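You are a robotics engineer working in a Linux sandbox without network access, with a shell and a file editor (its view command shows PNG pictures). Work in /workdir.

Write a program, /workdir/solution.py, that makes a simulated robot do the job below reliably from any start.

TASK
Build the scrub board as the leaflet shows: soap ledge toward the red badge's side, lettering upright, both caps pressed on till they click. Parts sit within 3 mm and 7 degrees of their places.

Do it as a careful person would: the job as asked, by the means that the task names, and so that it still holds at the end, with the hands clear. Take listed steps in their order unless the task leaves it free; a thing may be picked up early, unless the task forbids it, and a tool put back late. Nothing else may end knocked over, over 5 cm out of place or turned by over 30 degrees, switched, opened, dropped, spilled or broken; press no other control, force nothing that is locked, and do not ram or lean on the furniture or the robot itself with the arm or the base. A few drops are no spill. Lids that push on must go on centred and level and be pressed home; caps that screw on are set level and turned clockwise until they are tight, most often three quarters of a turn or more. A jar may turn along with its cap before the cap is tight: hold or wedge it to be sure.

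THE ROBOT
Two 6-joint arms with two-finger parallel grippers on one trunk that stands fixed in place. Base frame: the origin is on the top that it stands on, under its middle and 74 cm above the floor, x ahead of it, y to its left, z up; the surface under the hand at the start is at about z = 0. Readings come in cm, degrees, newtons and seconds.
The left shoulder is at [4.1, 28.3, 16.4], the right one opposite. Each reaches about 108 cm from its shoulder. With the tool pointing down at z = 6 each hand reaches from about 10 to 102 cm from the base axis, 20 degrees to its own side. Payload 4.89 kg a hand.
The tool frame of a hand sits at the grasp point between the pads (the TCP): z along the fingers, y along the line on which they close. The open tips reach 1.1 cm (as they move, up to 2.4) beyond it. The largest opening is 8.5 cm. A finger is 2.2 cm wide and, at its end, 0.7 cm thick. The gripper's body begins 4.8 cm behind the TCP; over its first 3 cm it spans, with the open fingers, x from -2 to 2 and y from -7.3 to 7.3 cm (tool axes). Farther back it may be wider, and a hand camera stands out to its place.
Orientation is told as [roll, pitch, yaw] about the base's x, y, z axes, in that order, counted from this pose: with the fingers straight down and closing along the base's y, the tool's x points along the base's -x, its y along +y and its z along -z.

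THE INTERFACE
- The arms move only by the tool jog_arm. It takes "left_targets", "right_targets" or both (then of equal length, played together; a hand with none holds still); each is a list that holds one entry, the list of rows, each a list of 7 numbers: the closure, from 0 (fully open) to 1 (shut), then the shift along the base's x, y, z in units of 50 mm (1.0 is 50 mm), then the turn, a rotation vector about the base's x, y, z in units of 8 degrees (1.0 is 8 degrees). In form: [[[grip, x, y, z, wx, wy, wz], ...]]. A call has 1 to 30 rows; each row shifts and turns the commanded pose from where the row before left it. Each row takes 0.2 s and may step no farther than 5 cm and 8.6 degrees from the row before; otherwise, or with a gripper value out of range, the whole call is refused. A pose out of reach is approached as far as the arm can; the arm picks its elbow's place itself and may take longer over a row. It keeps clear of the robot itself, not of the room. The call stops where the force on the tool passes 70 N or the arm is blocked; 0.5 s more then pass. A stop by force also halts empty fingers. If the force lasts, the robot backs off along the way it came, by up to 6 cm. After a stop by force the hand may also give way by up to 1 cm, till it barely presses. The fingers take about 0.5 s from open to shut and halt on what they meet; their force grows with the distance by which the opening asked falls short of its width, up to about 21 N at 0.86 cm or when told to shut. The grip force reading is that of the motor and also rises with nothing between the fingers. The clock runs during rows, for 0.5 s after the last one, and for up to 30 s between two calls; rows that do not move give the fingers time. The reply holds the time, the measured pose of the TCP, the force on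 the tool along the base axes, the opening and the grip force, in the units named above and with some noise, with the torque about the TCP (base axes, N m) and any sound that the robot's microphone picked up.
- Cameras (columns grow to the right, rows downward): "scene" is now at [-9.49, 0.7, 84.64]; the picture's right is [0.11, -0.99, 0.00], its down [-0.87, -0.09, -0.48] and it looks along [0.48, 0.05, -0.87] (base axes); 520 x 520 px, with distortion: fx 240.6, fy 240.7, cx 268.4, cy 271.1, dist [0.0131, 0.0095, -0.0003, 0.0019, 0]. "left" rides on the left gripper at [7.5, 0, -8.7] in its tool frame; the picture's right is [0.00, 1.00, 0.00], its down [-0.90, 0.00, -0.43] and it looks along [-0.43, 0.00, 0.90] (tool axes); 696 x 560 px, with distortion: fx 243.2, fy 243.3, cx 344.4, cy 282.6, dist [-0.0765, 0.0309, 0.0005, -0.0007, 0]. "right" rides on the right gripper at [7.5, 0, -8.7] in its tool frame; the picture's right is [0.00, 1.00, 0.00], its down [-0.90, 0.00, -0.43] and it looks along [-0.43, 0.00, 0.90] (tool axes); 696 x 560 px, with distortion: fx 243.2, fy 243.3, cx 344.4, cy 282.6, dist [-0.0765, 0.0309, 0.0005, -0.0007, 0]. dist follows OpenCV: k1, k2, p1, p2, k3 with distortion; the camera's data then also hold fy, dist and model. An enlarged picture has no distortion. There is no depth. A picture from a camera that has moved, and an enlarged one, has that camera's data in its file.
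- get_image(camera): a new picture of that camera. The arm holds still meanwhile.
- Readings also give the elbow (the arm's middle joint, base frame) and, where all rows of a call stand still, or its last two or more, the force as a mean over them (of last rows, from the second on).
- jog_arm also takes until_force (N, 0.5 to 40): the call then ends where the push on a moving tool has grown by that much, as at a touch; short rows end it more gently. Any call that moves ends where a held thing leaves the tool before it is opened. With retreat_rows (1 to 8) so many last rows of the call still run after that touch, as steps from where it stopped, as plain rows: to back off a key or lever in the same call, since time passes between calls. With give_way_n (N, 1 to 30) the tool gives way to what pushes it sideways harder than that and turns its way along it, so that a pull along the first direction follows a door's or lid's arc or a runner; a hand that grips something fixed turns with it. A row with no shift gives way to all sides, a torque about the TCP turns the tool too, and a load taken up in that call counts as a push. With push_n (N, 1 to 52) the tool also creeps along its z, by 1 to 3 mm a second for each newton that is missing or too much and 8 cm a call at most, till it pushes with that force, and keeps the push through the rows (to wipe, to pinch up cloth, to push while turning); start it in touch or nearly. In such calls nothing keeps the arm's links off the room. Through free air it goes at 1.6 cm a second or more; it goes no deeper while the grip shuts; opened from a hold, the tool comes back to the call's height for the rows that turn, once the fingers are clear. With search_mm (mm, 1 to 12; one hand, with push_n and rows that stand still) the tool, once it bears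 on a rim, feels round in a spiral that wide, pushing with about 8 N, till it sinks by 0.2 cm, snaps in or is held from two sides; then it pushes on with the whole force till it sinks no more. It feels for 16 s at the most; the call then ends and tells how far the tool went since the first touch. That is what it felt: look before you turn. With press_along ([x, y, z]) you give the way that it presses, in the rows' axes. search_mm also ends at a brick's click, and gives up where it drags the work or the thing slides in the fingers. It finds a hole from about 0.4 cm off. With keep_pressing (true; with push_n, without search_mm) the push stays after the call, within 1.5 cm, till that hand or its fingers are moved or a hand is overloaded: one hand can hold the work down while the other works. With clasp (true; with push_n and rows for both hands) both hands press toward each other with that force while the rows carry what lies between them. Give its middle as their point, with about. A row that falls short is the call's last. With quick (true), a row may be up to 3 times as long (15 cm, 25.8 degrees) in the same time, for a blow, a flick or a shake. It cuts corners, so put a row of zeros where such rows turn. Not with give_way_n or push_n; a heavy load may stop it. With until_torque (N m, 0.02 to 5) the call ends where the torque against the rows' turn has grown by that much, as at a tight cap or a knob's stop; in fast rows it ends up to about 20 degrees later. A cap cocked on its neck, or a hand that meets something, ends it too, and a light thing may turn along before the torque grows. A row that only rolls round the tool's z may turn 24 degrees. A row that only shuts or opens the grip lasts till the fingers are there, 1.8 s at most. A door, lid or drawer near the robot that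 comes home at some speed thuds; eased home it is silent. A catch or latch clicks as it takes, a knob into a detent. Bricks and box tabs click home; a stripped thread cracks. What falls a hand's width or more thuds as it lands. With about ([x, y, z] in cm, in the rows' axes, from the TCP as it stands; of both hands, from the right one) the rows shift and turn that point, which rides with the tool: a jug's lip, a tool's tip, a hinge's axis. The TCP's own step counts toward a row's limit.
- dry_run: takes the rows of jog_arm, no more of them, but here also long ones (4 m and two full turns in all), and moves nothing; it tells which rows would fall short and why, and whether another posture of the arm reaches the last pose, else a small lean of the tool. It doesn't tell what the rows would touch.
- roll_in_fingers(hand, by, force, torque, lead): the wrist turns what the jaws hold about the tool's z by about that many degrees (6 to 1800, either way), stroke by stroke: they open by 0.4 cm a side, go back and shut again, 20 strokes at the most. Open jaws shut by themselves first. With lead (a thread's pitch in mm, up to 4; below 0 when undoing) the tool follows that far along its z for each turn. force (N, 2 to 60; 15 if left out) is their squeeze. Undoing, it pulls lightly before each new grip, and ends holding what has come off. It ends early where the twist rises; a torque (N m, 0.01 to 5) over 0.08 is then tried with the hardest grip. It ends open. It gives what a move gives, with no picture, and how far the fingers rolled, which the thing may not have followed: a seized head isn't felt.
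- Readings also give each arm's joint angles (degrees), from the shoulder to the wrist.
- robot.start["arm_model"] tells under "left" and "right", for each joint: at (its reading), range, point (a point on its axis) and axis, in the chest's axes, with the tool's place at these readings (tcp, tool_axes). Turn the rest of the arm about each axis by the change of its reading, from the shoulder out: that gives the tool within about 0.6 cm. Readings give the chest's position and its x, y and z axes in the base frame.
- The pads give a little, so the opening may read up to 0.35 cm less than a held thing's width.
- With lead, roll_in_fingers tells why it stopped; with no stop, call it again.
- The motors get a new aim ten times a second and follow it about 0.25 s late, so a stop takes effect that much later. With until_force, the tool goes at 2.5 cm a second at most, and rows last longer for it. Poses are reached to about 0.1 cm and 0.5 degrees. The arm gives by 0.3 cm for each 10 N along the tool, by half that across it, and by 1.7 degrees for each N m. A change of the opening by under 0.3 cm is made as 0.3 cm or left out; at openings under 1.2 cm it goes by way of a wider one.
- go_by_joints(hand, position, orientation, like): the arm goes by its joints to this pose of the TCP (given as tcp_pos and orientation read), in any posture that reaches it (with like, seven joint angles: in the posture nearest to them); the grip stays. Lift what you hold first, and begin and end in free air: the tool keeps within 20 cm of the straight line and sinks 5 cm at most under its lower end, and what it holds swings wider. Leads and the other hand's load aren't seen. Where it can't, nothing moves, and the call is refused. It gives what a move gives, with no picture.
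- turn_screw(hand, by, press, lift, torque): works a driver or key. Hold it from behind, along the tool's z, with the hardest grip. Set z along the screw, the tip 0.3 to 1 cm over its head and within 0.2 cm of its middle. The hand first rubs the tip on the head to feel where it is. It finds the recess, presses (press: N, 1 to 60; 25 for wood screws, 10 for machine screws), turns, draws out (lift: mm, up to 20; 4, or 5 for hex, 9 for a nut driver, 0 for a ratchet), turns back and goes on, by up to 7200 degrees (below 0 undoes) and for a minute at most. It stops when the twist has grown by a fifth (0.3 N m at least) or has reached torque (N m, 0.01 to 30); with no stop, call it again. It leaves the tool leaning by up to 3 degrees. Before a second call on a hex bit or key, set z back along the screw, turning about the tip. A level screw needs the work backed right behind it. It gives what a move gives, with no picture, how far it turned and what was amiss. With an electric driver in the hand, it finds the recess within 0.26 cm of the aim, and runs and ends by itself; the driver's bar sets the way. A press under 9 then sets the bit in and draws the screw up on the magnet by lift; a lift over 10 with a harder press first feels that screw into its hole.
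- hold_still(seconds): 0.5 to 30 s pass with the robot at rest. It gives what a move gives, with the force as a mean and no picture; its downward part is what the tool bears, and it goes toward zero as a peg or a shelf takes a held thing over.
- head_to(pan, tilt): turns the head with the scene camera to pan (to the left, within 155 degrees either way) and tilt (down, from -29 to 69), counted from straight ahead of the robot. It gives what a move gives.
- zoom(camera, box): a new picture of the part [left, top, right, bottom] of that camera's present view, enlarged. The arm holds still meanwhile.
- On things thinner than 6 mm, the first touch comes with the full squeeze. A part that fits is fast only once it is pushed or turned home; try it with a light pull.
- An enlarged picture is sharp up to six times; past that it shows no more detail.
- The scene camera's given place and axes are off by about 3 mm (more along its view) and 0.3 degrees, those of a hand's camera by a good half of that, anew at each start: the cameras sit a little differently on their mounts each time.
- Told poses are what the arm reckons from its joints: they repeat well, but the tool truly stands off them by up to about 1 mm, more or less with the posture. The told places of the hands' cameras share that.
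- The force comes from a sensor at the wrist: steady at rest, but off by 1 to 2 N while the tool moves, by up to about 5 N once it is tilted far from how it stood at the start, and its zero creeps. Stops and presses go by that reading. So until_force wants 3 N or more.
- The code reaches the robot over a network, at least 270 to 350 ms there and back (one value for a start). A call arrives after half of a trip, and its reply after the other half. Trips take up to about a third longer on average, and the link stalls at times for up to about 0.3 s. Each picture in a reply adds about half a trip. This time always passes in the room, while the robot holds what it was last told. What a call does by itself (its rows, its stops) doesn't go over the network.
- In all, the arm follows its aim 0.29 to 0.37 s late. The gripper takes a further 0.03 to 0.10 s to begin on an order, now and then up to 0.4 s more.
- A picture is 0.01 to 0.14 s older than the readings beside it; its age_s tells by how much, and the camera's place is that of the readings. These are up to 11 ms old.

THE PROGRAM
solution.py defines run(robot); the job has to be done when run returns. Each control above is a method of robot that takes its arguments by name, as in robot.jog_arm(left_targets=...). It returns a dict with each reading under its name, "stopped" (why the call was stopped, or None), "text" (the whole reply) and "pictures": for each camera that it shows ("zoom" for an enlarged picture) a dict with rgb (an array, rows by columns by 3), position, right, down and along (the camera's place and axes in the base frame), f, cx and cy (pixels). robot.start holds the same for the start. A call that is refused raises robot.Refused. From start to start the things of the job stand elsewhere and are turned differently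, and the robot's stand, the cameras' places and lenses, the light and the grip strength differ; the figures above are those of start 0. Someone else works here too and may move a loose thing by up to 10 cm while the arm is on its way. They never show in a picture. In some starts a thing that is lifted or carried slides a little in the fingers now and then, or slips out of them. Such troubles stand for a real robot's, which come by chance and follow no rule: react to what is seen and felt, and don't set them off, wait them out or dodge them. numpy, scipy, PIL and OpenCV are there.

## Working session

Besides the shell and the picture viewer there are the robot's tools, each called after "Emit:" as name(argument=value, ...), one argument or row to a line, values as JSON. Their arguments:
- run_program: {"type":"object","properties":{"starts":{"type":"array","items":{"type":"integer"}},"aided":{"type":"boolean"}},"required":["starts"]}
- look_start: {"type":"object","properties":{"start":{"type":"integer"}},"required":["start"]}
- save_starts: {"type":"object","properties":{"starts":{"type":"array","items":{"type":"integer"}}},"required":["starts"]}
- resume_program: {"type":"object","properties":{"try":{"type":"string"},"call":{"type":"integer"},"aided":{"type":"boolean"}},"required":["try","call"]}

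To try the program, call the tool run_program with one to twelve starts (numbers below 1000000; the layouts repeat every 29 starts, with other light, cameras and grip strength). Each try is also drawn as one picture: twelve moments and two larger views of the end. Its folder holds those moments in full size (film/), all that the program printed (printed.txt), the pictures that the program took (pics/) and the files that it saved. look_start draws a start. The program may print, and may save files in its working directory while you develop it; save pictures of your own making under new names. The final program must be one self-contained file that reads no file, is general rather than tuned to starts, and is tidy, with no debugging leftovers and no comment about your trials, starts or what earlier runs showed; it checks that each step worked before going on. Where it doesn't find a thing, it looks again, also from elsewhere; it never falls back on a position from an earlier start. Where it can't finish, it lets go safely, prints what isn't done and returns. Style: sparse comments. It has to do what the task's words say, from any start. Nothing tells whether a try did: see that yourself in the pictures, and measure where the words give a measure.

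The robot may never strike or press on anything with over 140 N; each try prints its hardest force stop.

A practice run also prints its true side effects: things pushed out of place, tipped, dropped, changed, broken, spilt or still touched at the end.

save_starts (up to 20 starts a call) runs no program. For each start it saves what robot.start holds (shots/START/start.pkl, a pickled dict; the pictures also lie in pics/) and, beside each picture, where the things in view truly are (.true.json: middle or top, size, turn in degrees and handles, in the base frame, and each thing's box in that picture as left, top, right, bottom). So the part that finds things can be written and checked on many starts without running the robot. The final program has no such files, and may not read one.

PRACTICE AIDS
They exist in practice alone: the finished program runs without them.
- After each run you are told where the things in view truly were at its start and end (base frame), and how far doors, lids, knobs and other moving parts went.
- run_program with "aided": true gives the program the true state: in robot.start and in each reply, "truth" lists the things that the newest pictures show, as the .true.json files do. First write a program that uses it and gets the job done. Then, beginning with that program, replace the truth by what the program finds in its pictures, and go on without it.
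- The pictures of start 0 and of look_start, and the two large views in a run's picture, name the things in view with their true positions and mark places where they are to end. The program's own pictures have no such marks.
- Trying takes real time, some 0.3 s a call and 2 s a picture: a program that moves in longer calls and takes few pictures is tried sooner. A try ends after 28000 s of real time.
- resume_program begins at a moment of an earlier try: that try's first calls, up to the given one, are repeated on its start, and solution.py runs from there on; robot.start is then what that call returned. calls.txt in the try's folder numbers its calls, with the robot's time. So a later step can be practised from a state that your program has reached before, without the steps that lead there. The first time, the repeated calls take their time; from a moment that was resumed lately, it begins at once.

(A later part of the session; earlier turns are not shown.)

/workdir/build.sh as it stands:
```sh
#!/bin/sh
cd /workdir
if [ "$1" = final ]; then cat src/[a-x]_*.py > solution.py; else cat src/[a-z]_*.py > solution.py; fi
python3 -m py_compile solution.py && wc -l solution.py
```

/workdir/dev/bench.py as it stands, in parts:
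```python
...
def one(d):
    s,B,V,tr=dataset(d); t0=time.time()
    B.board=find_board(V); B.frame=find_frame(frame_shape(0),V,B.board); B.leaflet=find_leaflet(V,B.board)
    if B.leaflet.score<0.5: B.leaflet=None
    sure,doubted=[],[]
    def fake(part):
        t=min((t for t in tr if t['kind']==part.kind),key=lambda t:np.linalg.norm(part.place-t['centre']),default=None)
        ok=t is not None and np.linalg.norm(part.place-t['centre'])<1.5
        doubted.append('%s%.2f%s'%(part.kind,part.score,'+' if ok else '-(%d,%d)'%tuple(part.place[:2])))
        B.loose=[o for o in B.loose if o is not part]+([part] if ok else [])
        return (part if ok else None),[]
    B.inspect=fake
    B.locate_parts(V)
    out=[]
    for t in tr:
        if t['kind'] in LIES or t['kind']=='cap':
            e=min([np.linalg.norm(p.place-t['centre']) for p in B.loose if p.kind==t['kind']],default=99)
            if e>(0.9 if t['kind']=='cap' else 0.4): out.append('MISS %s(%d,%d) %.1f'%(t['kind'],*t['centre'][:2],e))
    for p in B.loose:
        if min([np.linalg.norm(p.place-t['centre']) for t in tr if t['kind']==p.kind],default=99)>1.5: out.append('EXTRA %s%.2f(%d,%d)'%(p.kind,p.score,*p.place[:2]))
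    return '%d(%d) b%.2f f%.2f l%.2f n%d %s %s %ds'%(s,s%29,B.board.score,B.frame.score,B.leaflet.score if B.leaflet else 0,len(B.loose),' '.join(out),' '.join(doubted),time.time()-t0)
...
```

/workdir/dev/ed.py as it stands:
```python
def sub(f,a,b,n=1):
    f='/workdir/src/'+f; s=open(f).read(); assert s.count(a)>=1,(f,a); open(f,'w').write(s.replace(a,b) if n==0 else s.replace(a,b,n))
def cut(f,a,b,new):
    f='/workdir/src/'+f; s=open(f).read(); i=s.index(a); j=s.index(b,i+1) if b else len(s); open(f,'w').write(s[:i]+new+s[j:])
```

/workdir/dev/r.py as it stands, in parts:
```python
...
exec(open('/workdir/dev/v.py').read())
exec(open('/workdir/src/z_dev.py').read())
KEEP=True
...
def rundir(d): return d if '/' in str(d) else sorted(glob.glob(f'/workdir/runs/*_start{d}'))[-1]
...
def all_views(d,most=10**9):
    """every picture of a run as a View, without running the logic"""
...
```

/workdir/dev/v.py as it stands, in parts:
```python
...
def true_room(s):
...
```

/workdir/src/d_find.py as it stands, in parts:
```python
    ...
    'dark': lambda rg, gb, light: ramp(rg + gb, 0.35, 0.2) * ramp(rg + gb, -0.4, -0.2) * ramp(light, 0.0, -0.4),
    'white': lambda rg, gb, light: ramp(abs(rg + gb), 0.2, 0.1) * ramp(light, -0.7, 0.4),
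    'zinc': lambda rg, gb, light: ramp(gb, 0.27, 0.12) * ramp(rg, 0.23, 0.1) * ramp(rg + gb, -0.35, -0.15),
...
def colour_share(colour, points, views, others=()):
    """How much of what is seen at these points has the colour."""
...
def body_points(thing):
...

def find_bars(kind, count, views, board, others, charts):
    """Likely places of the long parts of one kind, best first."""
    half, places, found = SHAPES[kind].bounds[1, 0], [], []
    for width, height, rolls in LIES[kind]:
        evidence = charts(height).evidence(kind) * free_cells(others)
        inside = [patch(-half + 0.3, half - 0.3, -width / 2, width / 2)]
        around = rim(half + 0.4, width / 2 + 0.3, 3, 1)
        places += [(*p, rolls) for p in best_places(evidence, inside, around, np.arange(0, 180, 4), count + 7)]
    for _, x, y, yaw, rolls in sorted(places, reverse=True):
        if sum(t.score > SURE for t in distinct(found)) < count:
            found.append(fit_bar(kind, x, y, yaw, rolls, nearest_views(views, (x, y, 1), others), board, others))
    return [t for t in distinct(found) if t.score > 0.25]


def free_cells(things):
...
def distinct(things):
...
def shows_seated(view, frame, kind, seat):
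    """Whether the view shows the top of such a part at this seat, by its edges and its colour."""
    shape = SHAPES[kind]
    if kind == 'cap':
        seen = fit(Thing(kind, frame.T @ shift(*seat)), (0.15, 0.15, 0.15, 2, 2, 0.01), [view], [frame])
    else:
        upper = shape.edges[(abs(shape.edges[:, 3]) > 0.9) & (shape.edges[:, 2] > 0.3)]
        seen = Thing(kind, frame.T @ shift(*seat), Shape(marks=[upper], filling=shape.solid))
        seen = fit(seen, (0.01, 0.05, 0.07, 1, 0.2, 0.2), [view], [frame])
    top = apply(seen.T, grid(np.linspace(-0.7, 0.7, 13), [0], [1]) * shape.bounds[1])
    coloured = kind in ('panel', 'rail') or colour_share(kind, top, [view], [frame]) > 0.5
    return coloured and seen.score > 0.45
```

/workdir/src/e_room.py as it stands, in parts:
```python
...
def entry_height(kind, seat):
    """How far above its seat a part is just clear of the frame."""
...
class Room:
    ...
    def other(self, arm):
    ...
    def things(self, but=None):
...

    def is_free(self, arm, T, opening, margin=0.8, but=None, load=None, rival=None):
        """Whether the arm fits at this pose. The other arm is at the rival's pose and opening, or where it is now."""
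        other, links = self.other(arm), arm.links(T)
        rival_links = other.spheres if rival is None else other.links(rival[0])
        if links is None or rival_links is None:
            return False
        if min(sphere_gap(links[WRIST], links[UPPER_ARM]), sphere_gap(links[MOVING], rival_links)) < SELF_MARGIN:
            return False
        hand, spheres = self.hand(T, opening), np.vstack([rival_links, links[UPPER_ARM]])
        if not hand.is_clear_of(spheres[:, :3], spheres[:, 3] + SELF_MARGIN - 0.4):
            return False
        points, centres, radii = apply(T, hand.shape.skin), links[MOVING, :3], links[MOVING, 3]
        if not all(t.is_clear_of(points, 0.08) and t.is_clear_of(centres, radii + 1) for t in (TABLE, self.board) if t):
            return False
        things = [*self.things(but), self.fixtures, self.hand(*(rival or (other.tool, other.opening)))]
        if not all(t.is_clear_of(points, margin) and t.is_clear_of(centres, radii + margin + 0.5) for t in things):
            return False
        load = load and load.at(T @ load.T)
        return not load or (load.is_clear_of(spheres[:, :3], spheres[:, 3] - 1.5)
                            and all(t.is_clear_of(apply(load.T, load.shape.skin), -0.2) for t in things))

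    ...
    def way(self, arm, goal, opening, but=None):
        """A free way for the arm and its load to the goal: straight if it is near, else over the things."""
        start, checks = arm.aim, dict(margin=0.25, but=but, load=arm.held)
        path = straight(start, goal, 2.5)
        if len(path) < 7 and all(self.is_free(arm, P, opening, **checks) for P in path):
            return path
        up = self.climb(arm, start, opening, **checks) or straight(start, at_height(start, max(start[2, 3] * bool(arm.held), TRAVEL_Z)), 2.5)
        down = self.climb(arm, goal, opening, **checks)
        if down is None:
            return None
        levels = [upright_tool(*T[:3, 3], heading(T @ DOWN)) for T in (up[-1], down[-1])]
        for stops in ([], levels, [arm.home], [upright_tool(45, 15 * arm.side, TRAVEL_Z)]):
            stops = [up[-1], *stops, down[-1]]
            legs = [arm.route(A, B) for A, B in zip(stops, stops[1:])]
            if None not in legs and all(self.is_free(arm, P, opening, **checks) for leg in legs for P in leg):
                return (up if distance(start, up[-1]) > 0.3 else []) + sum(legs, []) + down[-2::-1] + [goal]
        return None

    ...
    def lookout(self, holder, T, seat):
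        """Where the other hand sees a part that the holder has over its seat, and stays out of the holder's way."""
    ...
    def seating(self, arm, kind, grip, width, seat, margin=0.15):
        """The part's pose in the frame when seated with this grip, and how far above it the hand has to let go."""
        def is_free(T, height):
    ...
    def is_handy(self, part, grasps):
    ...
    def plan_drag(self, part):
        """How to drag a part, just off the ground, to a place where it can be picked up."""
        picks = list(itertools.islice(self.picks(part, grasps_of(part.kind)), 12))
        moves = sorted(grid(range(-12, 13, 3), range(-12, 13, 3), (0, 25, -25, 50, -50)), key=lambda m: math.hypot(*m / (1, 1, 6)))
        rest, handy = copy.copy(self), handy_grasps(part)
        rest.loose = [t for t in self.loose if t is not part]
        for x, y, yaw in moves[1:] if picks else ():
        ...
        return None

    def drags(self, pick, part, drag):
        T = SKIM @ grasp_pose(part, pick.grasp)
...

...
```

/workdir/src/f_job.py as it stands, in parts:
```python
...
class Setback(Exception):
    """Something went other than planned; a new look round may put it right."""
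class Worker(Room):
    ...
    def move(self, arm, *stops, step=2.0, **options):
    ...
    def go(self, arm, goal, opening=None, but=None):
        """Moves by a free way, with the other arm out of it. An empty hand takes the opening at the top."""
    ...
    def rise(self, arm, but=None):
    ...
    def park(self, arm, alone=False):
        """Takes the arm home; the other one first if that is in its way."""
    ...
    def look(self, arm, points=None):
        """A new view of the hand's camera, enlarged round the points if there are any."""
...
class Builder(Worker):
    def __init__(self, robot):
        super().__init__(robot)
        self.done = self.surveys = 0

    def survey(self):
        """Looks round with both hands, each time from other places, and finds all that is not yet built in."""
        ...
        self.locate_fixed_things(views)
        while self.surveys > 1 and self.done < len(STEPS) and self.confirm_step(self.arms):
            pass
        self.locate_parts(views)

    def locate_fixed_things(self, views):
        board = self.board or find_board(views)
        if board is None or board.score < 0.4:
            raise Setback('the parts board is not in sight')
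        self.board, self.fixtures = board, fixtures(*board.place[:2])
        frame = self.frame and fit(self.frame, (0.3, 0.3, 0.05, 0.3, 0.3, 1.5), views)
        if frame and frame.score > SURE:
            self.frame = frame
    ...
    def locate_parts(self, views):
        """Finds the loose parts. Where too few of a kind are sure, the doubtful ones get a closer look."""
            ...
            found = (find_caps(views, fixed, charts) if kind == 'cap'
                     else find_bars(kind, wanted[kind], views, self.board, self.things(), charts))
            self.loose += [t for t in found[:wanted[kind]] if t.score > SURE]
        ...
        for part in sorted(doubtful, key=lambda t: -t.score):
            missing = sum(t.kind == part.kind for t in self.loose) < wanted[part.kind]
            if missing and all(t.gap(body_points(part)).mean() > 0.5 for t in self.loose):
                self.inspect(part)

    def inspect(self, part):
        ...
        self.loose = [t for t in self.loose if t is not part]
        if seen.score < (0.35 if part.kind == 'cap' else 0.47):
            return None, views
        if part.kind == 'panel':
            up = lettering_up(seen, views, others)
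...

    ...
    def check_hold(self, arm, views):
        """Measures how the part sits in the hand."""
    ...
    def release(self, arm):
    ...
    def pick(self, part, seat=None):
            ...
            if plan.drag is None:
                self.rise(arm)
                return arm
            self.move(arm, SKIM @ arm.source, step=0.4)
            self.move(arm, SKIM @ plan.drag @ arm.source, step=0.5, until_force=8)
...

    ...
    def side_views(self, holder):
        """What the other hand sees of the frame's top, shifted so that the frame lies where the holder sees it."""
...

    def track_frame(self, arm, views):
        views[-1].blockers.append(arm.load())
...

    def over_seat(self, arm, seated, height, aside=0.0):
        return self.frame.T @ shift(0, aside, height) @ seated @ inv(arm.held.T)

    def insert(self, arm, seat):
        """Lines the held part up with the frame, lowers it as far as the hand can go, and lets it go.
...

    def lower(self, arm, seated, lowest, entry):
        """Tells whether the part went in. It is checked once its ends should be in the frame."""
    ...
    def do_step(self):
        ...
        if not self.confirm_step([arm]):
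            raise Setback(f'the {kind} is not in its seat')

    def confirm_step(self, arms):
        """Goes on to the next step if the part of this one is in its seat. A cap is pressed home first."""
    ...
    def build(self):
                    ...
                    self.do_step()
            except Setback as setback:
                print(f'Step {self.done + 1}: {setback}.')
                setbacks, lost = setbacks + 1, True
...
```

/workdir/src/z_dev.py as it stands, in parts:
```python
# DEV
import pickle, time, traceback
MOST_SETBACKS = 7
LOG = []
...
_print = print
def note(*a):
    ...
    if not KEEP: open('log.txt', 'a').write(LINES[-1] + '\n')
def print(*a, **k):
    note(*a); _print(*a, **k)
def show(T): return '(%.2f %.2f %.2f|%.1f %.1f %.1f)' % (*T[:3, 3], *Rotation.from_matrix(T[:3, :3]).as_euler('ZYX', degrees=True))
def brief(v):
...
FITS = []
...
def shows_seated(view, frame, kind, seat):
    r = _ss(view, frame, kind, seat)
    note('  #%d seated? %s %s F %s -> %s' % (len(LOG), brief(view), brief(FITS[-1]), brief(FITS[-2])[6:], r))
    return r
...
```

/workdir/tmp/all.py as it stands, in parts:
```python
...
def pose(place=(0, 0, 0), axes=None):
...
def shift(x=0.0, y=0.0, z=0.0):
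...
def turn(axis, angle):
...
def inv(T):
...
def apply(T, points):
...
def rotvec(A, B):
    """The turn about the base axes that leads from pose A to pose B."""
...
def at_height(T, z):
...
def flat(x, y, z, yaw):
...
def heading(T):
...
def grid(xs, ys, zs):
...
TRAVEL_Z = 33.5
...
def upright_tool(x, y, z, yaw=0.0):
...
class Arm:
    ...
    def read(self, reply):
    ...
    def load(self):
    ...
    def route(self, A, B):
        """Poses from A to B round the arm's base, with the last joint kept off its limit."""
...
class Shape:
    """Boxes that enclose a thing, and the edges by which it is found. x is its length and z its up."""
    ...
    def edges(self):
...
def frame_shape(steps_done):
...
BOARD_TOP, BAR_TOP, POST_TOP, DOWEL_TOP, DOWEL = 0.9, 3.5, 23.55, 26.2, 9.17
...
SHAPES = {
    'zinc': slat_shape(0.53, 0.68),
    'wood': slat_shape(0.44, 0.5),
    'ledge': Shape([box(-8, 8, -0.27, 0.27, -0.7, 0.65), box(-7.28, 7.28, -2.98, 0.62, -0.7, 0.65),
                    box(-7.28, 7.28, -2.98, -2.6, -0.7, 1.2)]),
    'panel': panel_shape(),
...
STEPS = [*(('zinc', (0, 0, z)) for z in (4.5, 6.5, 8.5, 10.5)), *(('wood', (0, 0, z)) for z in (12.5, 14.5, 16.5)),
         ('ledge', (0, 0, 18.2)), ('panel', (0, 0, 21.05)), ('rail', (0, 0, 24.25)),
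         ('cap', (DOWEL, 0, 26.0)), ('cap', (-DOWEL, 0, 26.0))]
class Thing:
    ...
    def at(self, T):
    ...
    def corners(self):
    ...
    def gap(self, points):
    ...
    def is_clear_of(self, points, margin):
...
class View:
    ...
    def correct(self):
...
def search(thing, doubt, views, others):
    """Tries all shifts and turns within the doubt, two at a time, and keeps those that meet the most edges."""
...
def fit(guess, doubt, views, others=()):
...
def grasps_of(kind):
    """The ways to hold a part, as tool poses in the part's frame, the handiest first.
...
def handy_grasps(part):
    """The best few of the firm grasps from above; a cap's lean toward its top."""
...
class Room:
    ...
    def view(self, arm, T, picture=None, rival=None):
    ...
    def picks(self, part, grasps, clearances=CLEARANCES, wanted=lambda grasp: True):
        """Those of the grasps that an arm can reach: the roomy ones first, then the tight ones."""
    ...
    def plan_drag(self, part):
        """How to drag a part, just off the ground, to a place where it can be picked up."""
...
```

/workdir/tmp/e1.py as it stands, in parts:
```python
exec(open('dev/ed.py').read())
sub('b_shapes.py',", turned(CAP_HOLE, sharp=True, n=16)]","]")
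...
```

```bash
cd /workdir; sed -i "s/'white': lambda rg, gb, light: ramp(abs(rg + gb), 0.2, 0.1) \* ramp(light, -0.7, 0.4)/'white': lambda rg, gb, light: ramp(abs(rg + gb), 0.2, 0.1) * ramp(light, -0.15, 0.5)/" src/d_find.py; grep -E "rail|^Step|put_aside|frame 0" runs/019_start253/log.txt | sed -E 's/ +/ /g; s/view//g' | cut -c1-170 | head -30; cat tmp/p6.py; grep -n "inspect \[rail" runs/019_start253/log.txt | tail -1
```

```text
 #30 study_frame [frame 0.80 (26.30 3.62 0.90|92.4 -0.1 0.0), [0, 1, 2, 3, 4, 5, 6, 7]] -> None frame 0.00 (26.30 3.62 0.90|-87.6 0.1 -0.0)[[ 0.23 0.13 -0.12 0. -0.05 -0.
 frame 0.00 (26.30 3.62 0.90|-87.6 0.1 -0.0)
 rail 0.72 (12.44 1.16 1.34|90.5 -1.0 -24.8)
 #291 inspect [rail 0.72 (12.44 1.16 1.34|90.5 -1.0 -24.8)] -> [rail 0.57 (12.48 1.20 1.51|90.6 -1.1 -25.8), [100, 101]] 
 #291 plan_drag [rail 0.57 (12.48 1.20 1.51|90.6 -1.1 -25.8)] -> None 
 #306 put_aside [cap 0.99 (20.75 6.50 1.50|0.0 0.0 0.0)] -> cap 0.00 (35.05 25.02 2.04|-87.5 0.0 0.1) 
 #310 inspect [rail 0.57 (12.48 1.20 1.51|90.6 -1.1 -25.8)] -> [rail 0.69 (12.42 1.13 1.34|90.6 -0.9 -25.1), [105, 106]] 
 #310 plan_drag [rail 0.69 (12.42 1.13 1.34|90.6 -0.9 -25.1)] -> None 
Step 10: no rail can be picked up.
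 #346 seated? 123 rail 0.30 (26.30 3.63 25.18|-87.4 0.1 0.1) F 0.75 (26.34 3.68 0.92|-87.5 0.1 0.0) -> False
 #348 seated? 124 rail 0.36 (26.39 3.59 25.10|-87.5 0.0 0.3) F 0.80 (26.34 3.61 0.87|-87.5 0.0 -0.0) -> False
 frame 0.75 (26.28 3.61 0.91|-87.5 0.1 -0.0)
 rail 0.70 (12.41 1.17 1.32|90.7 0.1 -22.3)
 #354 inspect [rail 0.70 (12.41 1.17 1.32|90.7 0.1 -22.3)] -> [rail 0.66 (12.43 1.16 1.43|90.7 -0.9 -25.3), [125, 126]] 
 #354 plan_drag [rail 0.66 (12.43 1.16 1.43|90.7 -0.9 -25.3)] -> None 
Step 10: no rail can be picked up.
 #390 seated? 143 rail 0.32 (26.32 3.63 25.16|-87.5 0.1 0.1) F 0.74 (26.37 3.66 0.91|-87.6 0.1 0.0) -> False
 #392 seated? 144 rail 0.34 (26.38 3.60 25.10|-87.6 0.0 0.6) F 0.83 (26.30 3.62 0.88|-87.5 0.0 -0.0) -> False
 frame 0.76 (26.28 3.61 0.89|-87.5 0.1 -0.1)
 rail 0.73 (12.70 1.08 1.36|90.9 2.1 94.1)
 #398 inspect [rail 0.73 (12.70 1.08 1.36|90.9 2.1 94.1)] -> [rail 0.66 (12.44 1.14 1.37|90.6 -1.0 -25.3), [145, 146]] 
 #398 plan_drag [rail 0.66 (12.44 1.14 1.37|90.6 -1.0 -25.3)] -> None 
Step 10: no rail can be picked up.
 #434 seated? 163 rail 0.31 (26.30 3.63 25.15|-87.5 0.1 0.2) F 0.76 (26.32 3.66 0.89|-87.6 0.1 -0.0) -> False
 #436 seated? 164 rail 0.37 (26.35 3.60 25.02|-87.5 0.1 0.5) F 0.79 (26.32 3.62 0.87|-87.6 0.0 0.0) -> False
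 frame 0.75 (26.29 3.61 0.90|-87.5 0.1 -0.1)
 rail 0.71 (12.44 1.13 1.34|90.7 -0.9 -25.3)
 #442 inspect [rail 0.71 (12.44 1.13 1.34|90.7 -0.9 -25.3)] -> [rail 0.71 (12.42 1.14 1.33|90.6 -1.0 -25.1), [165, 166]] 
 #442 plan_drag [rail 0.71 (12.42 1.14 1.33|90.6 -1.0 -25.1)] -> None 
Step 10: no rail can be picked up.
exec(open('/workdir/dev/v.py').read())
def lever(g): return abs((g.T[:3,3]+2*g.T[:3,2])[0])
for s in map(int,sys.argv[1:]):
    R=true_room(s); out=[]
    for p in R.loose:
        k=[i for i,(kk,_) in enumerate(STEPS) if kk==p.kind][-1]
        R.frame=Thing('frame',R.frame.T,frame_shape(k))
        keep=R.loose; order=['zinc','wood','ledge','panel','rail','cap']
        R.loose=[t for t in keep if order.index(t.kind)>=order.index(p.kind)]
        t0=time.time(); pl=R.plan_pick(p,STEPS[k][1]); t1=time.time()
        if pl is None:
            pl=R.plan_drag(p)
            out.append('%s (%.1f %.1f %.0f) '%(p.kind,*p.place[:2],heading(p.T))+('None' if pl is None else '%s lever %.1f pitch %.0f drag %s %.0f'%(pl.arm.name,lever(pl.grasp),np.degrees(np.arcsin(abs(pl.grasp.T[0,2]))),(apply(pl.drag,p.place)-p.place)[:2],heading(pl.drag)))+' %.0f+%.0fs'%(t1-t0,time.time()-t1))
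        R.loose=keep
    print(s,'; '.join(out),flush=True)
178:  #574 inspect [rail 0.76 (12.67 1.16 0.78|90.6 -0.6 94.0)] -> [rail 0.69 (12.44 1.15 1.38|90.6 -0.9 -25.2), [view225, view226]] 
```

```bash
cd /workdir; cat > tmp/p8.py <<'EOF'
exec(open('/workdir/dev/r.py').read())
R=true_room(253); R.frame=Thing('frame',R.frame.T,frame_shape(9))
p=Thing('rail',flat(12.44,1.15,1.36,90.6)@turn(Y,-0.9)@turn(X,-25.2)); R.loose=[p]
t0=time.time(); P=list(itertools.islice(R.picks(p,grasps_of('rail')),12)); _print(time.time()-t0)
for k in P: _print(brief(k),k.grasp.skew,k.grasp.firm)
_print(len(handy_grasps(p)))
t0=time.time(); _print(brief(R.plan_drag(p)),time.time()-t0)
EOF
python3 tmp/p8.py
```

```text
3.2842824459075928
[left, G[(9.23 -0.00 2.62|-0.0 10.0 180.0) w3.0 c7.9], 5.00, 8.04, None] 0 False
[left, G[(8.80 -0.00 2.09|-0.0 0.0 180.0) w3.0 c8.0], 5.00, 8.12, None] 12 False
[left, G[(9.70 -0.00 2.09|-0.0 0.0 180.0) w3.0 c9.0], 5.00, 9.13, None] 12 False
[left, G[(9.23 -0.00 2.24|-0.0 10.0 180.0) w3.0 c9.4], 5.00, 9.58, None] 12 False
[right, G[(-9.23 0.00 2.24|180.0 10.0 180.0) w3.0 c9.4], 5.00, 10.18, None] 12 False
[left, G[(9.23 -0.00 2.77|-0.0 10.0 180.0) w3.0 c10.4], 5.00, 10.54, None] 0 False
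[left, G[(8.80 -0.00 2.47|-0.0 0.0 180.0) w3.0 c10.5], 5.00, 10.62, None] 12 False
[right, G[(-10.13 0.00 2.24|180.0 10.0 180.0) w3.0 c10.4], 5.00, 11.19, None] 12 False
[left, G[(9.70 -0.00 2.47|-0.0 0.0 180.0) w3.0 c11.5], 5.00, 11.63, None] 12 False
[left, G[(9.23 -0.00 2.62|-0.0 10.0 180.0) w3.0 c11.9], 5.00, 12.08, None] 12 False
[right, G[(-9.23 0.00 2.62|180.0 10.0 180.0) w3.0 c11.9], 5.00, 12.68, None] 12 False
[left, G[(8.80 -0.00 2.62|-0.0 0.0 180.0) w3.0 c13.0], 5.00, 13.12, None] 12 False
0
None 4.206664800643921
```

```bash
cd /workdir; cat > tmp/t12.py <<'EOF'
exec(open('/workdir/dev/r.py').read())
import re
for s in (244,252,251,205):
    d=rundir(s); L=open(d+'/log.txt').read().split('\n')
    rows=[l for l in L if ' hold [' in l]
    R,V=all_views(s,95)
    fix=[l for l in L if 'study_frame' in l][0]; fx=re.findall(r'\[([-0-9. ]+)\]',fix.split(')')[-1])
    for a,f in zip(R.arms,fx): a.camera_fix=np.array(f.split(),float)
    out=[];done=0
    for l in L:
        if 'seated?' in l and l.strip().endswith('True'): done+=1
        if ' hold [' not in l: continue
        n=int(re.search(r'view(\d+)',l).group(1))
        if n>=95: break
        v=V[n]; v.correct()
        P=[np.array(re.split(r'[ |]',m),float) for m in re.findall(r'\(([-0-9. |]+)\)',l)]
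        T=[pose(p[:3],Rotation.from_euler('ZYX',p[3:],degrees=True).as_matrix()) for p in P]
        kind=l.split('] ')[1].split()[0]
        v.blockers.append(Thing(kind,v.tool@T[0])); F=Thing('frame',T[1],frame_shape(done))
        a=fit(F,(0.25,0.25,0.04,0.3,0.1,1.0),[v]); b=fit(fit(F,(0.5,0.5,0.04,0.3,0.1,3.0),[v]),(0.25,0.25,0.04,0.3,0.1,1.0),[v])
        out.append('%d: %.2f %.2f/%.2f %.2f'%(n,a.score,np.abs(a.corners-F.corners).max(),b.score,np.abs(b.corners-F.corners).max()))
    _print(s,' | '.join(out))
EOF
python3 tmp/t12.py
```

```text
244 43: 0.80 0.03/0.80 0.04 | 44: 0.80 0.04/0.80 0.04 | 46: 0.77 0.03/0.76 0.04 | 52: 0.73 0.02/0.73 0.02 | 53: 0.80 0.05/0.81 0.08 | 55: 0.76 0.06/0.76 0.07 | 61: 0.74 0.02/0.74 0.02 | 62: 0.73 0.05/0.73 0.05 | 64: 0.78 0.04/0.77 0.07 | 73: 0.75 0.01/0.75 0.01 | 74: 0.76 0.05/0.76 0.05 | 76: 0.78 0.06/0.77 0.07 | 82: 0.75 0.02/0.75 0.03 | 83: 0.50 0.51/0.54 1.23 | 85: 0.30 0.46/0.44 1.40 | 87: 0.54 0.79/0.74 1.67 | 89: 0.46 0.26/0.43 1.58
252 18: 0.78 0.03/0.78 0.03 | 19: 0.78 0.06/0.79 0.07 | 21: 0.80 0.06/0.81 0.05 | 27: 0.71 0.02/0.71 0.02 | 28: 0.77 0.04/0.77 0.06 | 30: 0.80 0.09/0.80 0.09 | 36: 0.73 0.02/0.73 0.03 | 40: 0.72 0.02/0.72 0.04 | 41: 0.70 0.03/0.70 0.03 | 43: 0.74 0.05/0.75 0.06 | 49: 0.75 0.03/0.75 0.03 | 50: 0.73 0.10/0.74 0.12 | 52: 0.77 0.12/0.77 0.07 | 58: 0.79 0.05/0.79 0.05 | 59: 0.79 0.05/0.79 0.08 | 61: 0.80 0.09/0.79 0.09 | 67: 0.71 0.04/0.72 0.06 | 68: 0.74 0.04/0.75 0.05 | 70: 0.76 0.04/0.76 0.05 | 76: 0.72 0.02/0.72 0.02 | 77: 0.77 0.02/0.78 0.03 | 79: 0.75 0.04/0.75 0.04 | 85: 0.75 0.04/0.74 0.04 | 86: 0.76 0.02/0.76 0.03 | 88: 0.81 0.02/0.81 0.03 | 94: 0.26 0.84/0.00 2.97
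251 16: 0.78 0.05/0.79 0.09 | 17: 0.78 0.05/0.79 0.05 | 19: 0.77 0.05/0.77 0.05 | 25: 0.71 0.02/0.71 0.03 | 26: 0.77 0.04/0.77 0.05 | 28: 0.76 0.05/0.77 0.06 | 34: 0.78 0.03/0.78 0.04 | 35: 0.76 0.02/0.76 0.03 | 37: 0.79 0.05/0.78 0.07 | 43: 0.78 0.02/0.79 0.03 | 44: 0.76 0.03/0.75 0.04 | 46: 0.80 0.04/0.80 0.06 | 52: 0.77 0.02/0.77 0.03 | 53: 0.78 0.05/0.77 0.05 | 55: 0.81 0.08/0.80 0.05 | 84: 0.74 0.06/0.75 0.10 | 85: 0.77 0.04/0.78 0.03 | 87: 0.78 0.04/0.78 0.05 | 93: 0.75 0.04/0.75 0.06 | 94: 0.83 0.09/0.83 0.10
205 16: 0.80 0.03/0.80 0.04 | 17: 0.80 0.02/0.81 0.01 | 19: 0.81 0.08/0.82 0.10 | 25: 0.68 0.03/0.68 0.03 | 26: 0.67 0.05/0.67 0.06 | 28: 0.79 0.04/0.79 0.06 | 34: 0.77 0.03/0.77 0.04 | 35: 0.77 0.05/0.77 0.05 | 37: 0.76 0.04/0.77 0.05 | 43: 0.71 0.02/0.71 0.05 | 44: 0.74 0.02/0.74 0.04 | 46: 0.76 0.04/0.76 0.04 | 52: 0.80 0.02/0.80 0.02 | 53: 0.78 0.07/0.78 0.09 | 55: 0.76 0.07/0.76 0.07 | 61: 0.74 0.02/0.74 0.03 | 62: 0.72 0.08/0.72 0.10 | 64: 0.79 0.06/0.80 0.08 | 70: 0.70 0.01/0.70 0.02 | 71: 0.80 0.04/0.80 0.05 | 73: 0.81 0.05/0.81 0.05 | 79: 0.75 0.04/0.74 0.05 | 80: 0.77 0.02/0.78 0.01 | 82: 0.77 0.04/0.76 0.04 | 88: 0.73 0.06/0.73 0.05 | 89: 0.71 0.06/0.71 0.05 | 91: 0.78 0.04/0.78 0.04
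```

```bash
cd /workdir; cat > tmp/e2.py <<'EOF'
exec(open('dev/ed.py').read())
# planning
sub('e_room.py','def is_free(self, arm, T, opening, margin=0.8, but=None, load=None, rival=None):','def is_free(self, arm, T, opening, margin=0.8, but=None, load=None, rival=None, load_margin=-0.2):')
sub('e_room.py','apply(load.T, load.shape.skin), -0.2) for t in things))','apply(load.T, load.shape.skin), load_margin) for t in things))')
cut('e_room.py','        for stops in ([], levels,','                return (up if','''        for room, stops in itertools.product((1.8, -0.2) if arm.held else (0,),
                                             ([], levels, [arm.home], [upright_tool(45, 15 * arm.side, TRAVEL_Z)])):
            stops = [up[-1], *stops, down[-1]]
            legs = [arm.route(A, B) for A, B in zip(stops, stops[1:])]
            if None not in legs and all(self.is_free(arm, P, opening, load_margin=room, **checks) for leg in legs for P in leg):
''')
cut('e_room.py','        rest, handy = copy.copy(self)','    def drags','''        roll = max((0, 90, 180, -90), key=lambda roll: (part.T @ turn(X, -roll))[2, 2])
        rest = copy.copy(self)
        rest.loose = [t for t in self.loose if t is not part]
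        for x, y, yaw in moves[1:] if picks else ():
            drag = shift(x, y) @ shift(*part.place) @ turn(Z, yaw) @ shift(*-part.place)
            moved = part.at(drag @ part.T)
            if not all(t.is_clear_of(apply(moved.T, part.shape.skin), 2.5) for t in (*rest.things(), self.fixtures)):
                continue
            pick = next((p for p in picks if self.drags(p, part, drag)), None)
            if part.kind != 'cap':
                moved.T = flat(*moved.T[:3, 3], heading(moved.T)) @ turn(X, roll)
            moved.T = shift(z=BOARD_TOP + 0.1 - moved.corners[:, 2].min()) @ moved.T
            if pick and rest.is_handy(moved, handy_grasps(moved)):
                return pick._replace(drag=drag)
        return None

''')
# finding
sub('d_find.py','def find_bars(kind, count, views, board, others, charts):\n    """Likely places of the long parts of one kind, best first."""','def find_bars(kind, count, views, board, others, charts, blanks):\n    """Likely places of the long parts of one kind, best first. Blanks are where a close look has shown none."""')
sub('d_find.py',"""board, others))
    return [t for t in distinct(found)""","""board, others))
            if any(t.kind == kind and t.gap(body_points(found[-1])).mean() < 0.7 for t in blanks):
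                found[-1].score *= 0.6
    return [t for t in distinct(found)""")
cut('d_find.py','''    shape = SHAPES[kind]
    if kind == 'cap':
        seen = fit(Thing(kind, frame.T''',None,'''    shape, T = SHAPES[kind], frame.T @ shift(*seat)
    if kind == 'cap':
        return colour_share(kind, apply(T, grid([-0.4, 0.4], [-0.4, 0.4], [0.4, 0.7, 1])), [view], [frame]) > 0.7
    upper = shape.edges[(abs(shape.edges[:, 3]) > 0.9) & (shape.edges[:, 2] > 0.3)]
    seen = fit(Thing(kind, T, Shape(marks=[upper], filling=shape.solid)), (0.01, 0.05, 0.07, 1, 0.2, 0.2), [view], [frame])
    top = apply(seen.T, grid(np.linspace(-0.7, 0.7, 13), [0], [1]) * shape.bounds[1])
    coloured = kind in ('panel', 'rail') or colour_share(kind, top, [view], [frame]) > 0.5
    return coloured and seen.score > 0.45
''')
sub('d_find.py','by its edges and its colour."""','by its edges and its colour.\n    A cap need only be on its dowel."""')
# job
sub('f_job.py','''        self.done = self.surveys = 0
''','''        self.done = self.surveys = 0
        self.blanks, self.offered = [], False
''')
sub('f_job.py','''        while self.surveys > 1 and self.done < len(STEPS) and self.confirm_step(self.arms):
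            pass
        self.locate_parts(views)
''','''        self.locate_parts(views)
        while self.offered and self.done < len(STEPS) and self.lacks(STEPS[self.done][0]):
            if not self.confirm_step(self.arms):
                break

    def lacks(self, kind):
        """Whether fewer loose parts of this kind are known than are still needed."""
        return sum(t.kind == kind for t in self.loose) < sum(k == kind for k, _ in STEPS[self.done:])
''')
sub('f_job.py','self.board, self.things(), charts))','self.board, self.things(), charts, self.blanks))')
sub('f_job.py','''            missing = sum(t.kind == part.kind for t in self.loose) < wanted[part.kind]
            if missing and all(''','''            if self.lacks(part.kind) and all(''')
sub('f_job.py','''else 0.47):
            return None, views''','''else 0.47):
            self.blanks.append(part)
            return None, views''')
sub('f_job.py','''                self.rise(arm)
                return arm''','''                self.rise(arm)
                self.check_hold(arm, [self.look(arm)])
                return arm''')
cut('f_job.py','    def track_frame','    def over_seat','''    def track_frame(self, arm, view, first=None):
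        """Measures the frame in this view, and in the first one too; since then it must not have moved."""
        doubt = (0.25, 0.25, 0.04, 0.3, 0.1, 1.0)
        frame = fit(self.frame, doubt, [view], [arm.load()])
        if frame.score < 0.45 or first and np.abs(frame.corners - self.frame.corners).max() > 0.3:
            raise Setback('the frame is no longer where it was')
        view.blockers.append(arm.load())
        self.frame = fit(frame, doubt, [first, view] if first else [view])
        view.blockers.pop()

''')
cut('f_job.py','    def insert','    def lower','''    def plan_seating(self, arm, seat):
        return self.seating(arm, arm.held.kind, inv(arm.held.T), arm.width, seat)

    def hover(self, arm, seat, entry):
        """Holds the part level beside the frame's top and measures both. Gives the view."""
        view = None
        for _ in range(3):
            plan, before = self.plan_seating(arm, seat), arm.held
            if plan is None:
                break
            beside = self.over_seat(arm, plan[0], entry, math.copysign(5, (inv(self.frame.T) @ arm.aim)[1, 3]))
            self.go(arm, at_height(beside, max(TRAVEL_Z, beside[2, 3])))
            view = self.look(arm)
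            self.track_frame(arm, view)
            self.check_hold(arm, [view])
            view.blockers.append(arm.load())
            if np.linalg.norm(rotvec(before.T, arm.held.T)) < 6:
                break
        return view

    def insert(self, arm, seat):
        """Lines the held part up with the frame, lowers it as far as the hand can go, and lets it go.
        Tells whether that worked."""
        entry, up = entry_height(arm.held.kind, seat), self.frame.T[:3, 2]
        for attempt in range(3):
            first = self.hover(arm, seat, entry)
            plan = self.plan_seating(arm, seat)
            if plan is None:
                break
            self.offered = True
            self.go(arm, self.over_seat(arm, plan[0], entry + 0.3))
            post = None if attempt else self.lookout(arm, arm.aim, seat)
            if post is not None:
                self.go(self.other(arm), post)
            view = self.look(arm)
            self.track_frame(arm, view, first)
            self.check_hold(arm, [view, *self.side_views(arm)])
            plan = self.plan_seating(arm, seat)
            if plan is None:
                break
            top = self.over_seat(arm, plan[0], entry + 1.5)
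            if self.lower(arm, *plan, entry):
                self.release(arm)
            self.move(arm, shift(*up * ((top - arm.aim)[:3, 3] @ up)) @ arm.aim)
            if arm.held is None:
                return True
        return False

''')
sub('f_job.py','''            raise Setback(f'the {kind} is not in its seat')
''','''            raise Setback(f'the {kind} is not in its seat')
        self.offered = False
''')
sub('f_job.py','except Setback as setback:\n                print(f\'Step','except (Setback, ArithmeticError, LookupError, ValueError) as setback:\n                print(f\'Step')
sub('z_dev.py',"    note('  #%d seated? %s %s F %s -> %s' % (len(LOG), brief(view), brief(FITS[-1]), brief(FITS[-2])[6:], r))","    note('  #%d seated? %s %s %s -> %s' % (len(LOG), kind, brief(view), brief(FITS[-1]), r))")
sub('z_dev.py',"def print(*a, **k):\n    note(*a); _print(*a, **k)","def print(*a, **k):\n    note(*a); _print(*a, **k)\n    if sys.exc_info()[0] not in (None, Setback): note(traceback.format_exc()); _print(traceback.format_exc())")
sub('z_dev.py','import pickle, time, traceback','import pickle, sys, time, traceback')
EOF
python3 tmp/e2.py; sed -i 's/B.locate_parts(V)/B.blanks=[]; B.locate_parts(V)/' dev/bench.py; ./build.sh; python3 tmp/p8.py | tail -1; python3 tmp/p6.py 3 12 14 21 24 27
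```

```text
1814 solution.py
[left, G[(9.23 -0.00 2.62|-0.0 10.0 180.0) w3.0 c7.9], 5.00, 8.04, (3.00 -3.00 0.00|0.0 0.0 0.0)] 3.776383399963379
3 zinc (13.4 28.5 8) left lever 4.8 pitch 42 drag [ 3. -6.] 0 1+4s; wood (43.0 25.4 -90) left lever 6.9 pitch 0 drag [-3.  0.] 0 2+3s
12 zinc (16.9 30.4 -157) left lever 6.3 pitch 42 drag [ 3. -3.] -25 1+4s; rail (17.1 1.5 -177) left lever 2.4 pitch 10 drag [ 3. -0.] 50 47+2s
14 
21 rail (12.1 1.1 -89) left lever 8.8 pitch 0 drag [ 3. -3.] 0 5+5s
24 zinc (15.5 27.4 14) left lever 7.2 pitch 30 drag [6. 6.] -50 1+6s; rail (11.8 -5.2 -107) right lever 8.7 pitch 10 drag [ 0. -3.] 0 3+2s
27 
```

```bash
cd /workdir; cat > tmp/e2.py <<'EOF'
exec(open('dev/ed.py').read())
sub('f_job.py','''        for attempt in range(3):
            first = self.hover''','''        for _ in range(3):
            self.park(self.other(arm))
            first = self.hover''')
sub('f_job.py','post = None if attempt else self.lookout(arm, arm.aim, seat)','post = self.lookout(arm, arm.aim, seat)')
EOF
python3 tmp/e2.py; ./build.sh
```

```text
1815 solution.py
```

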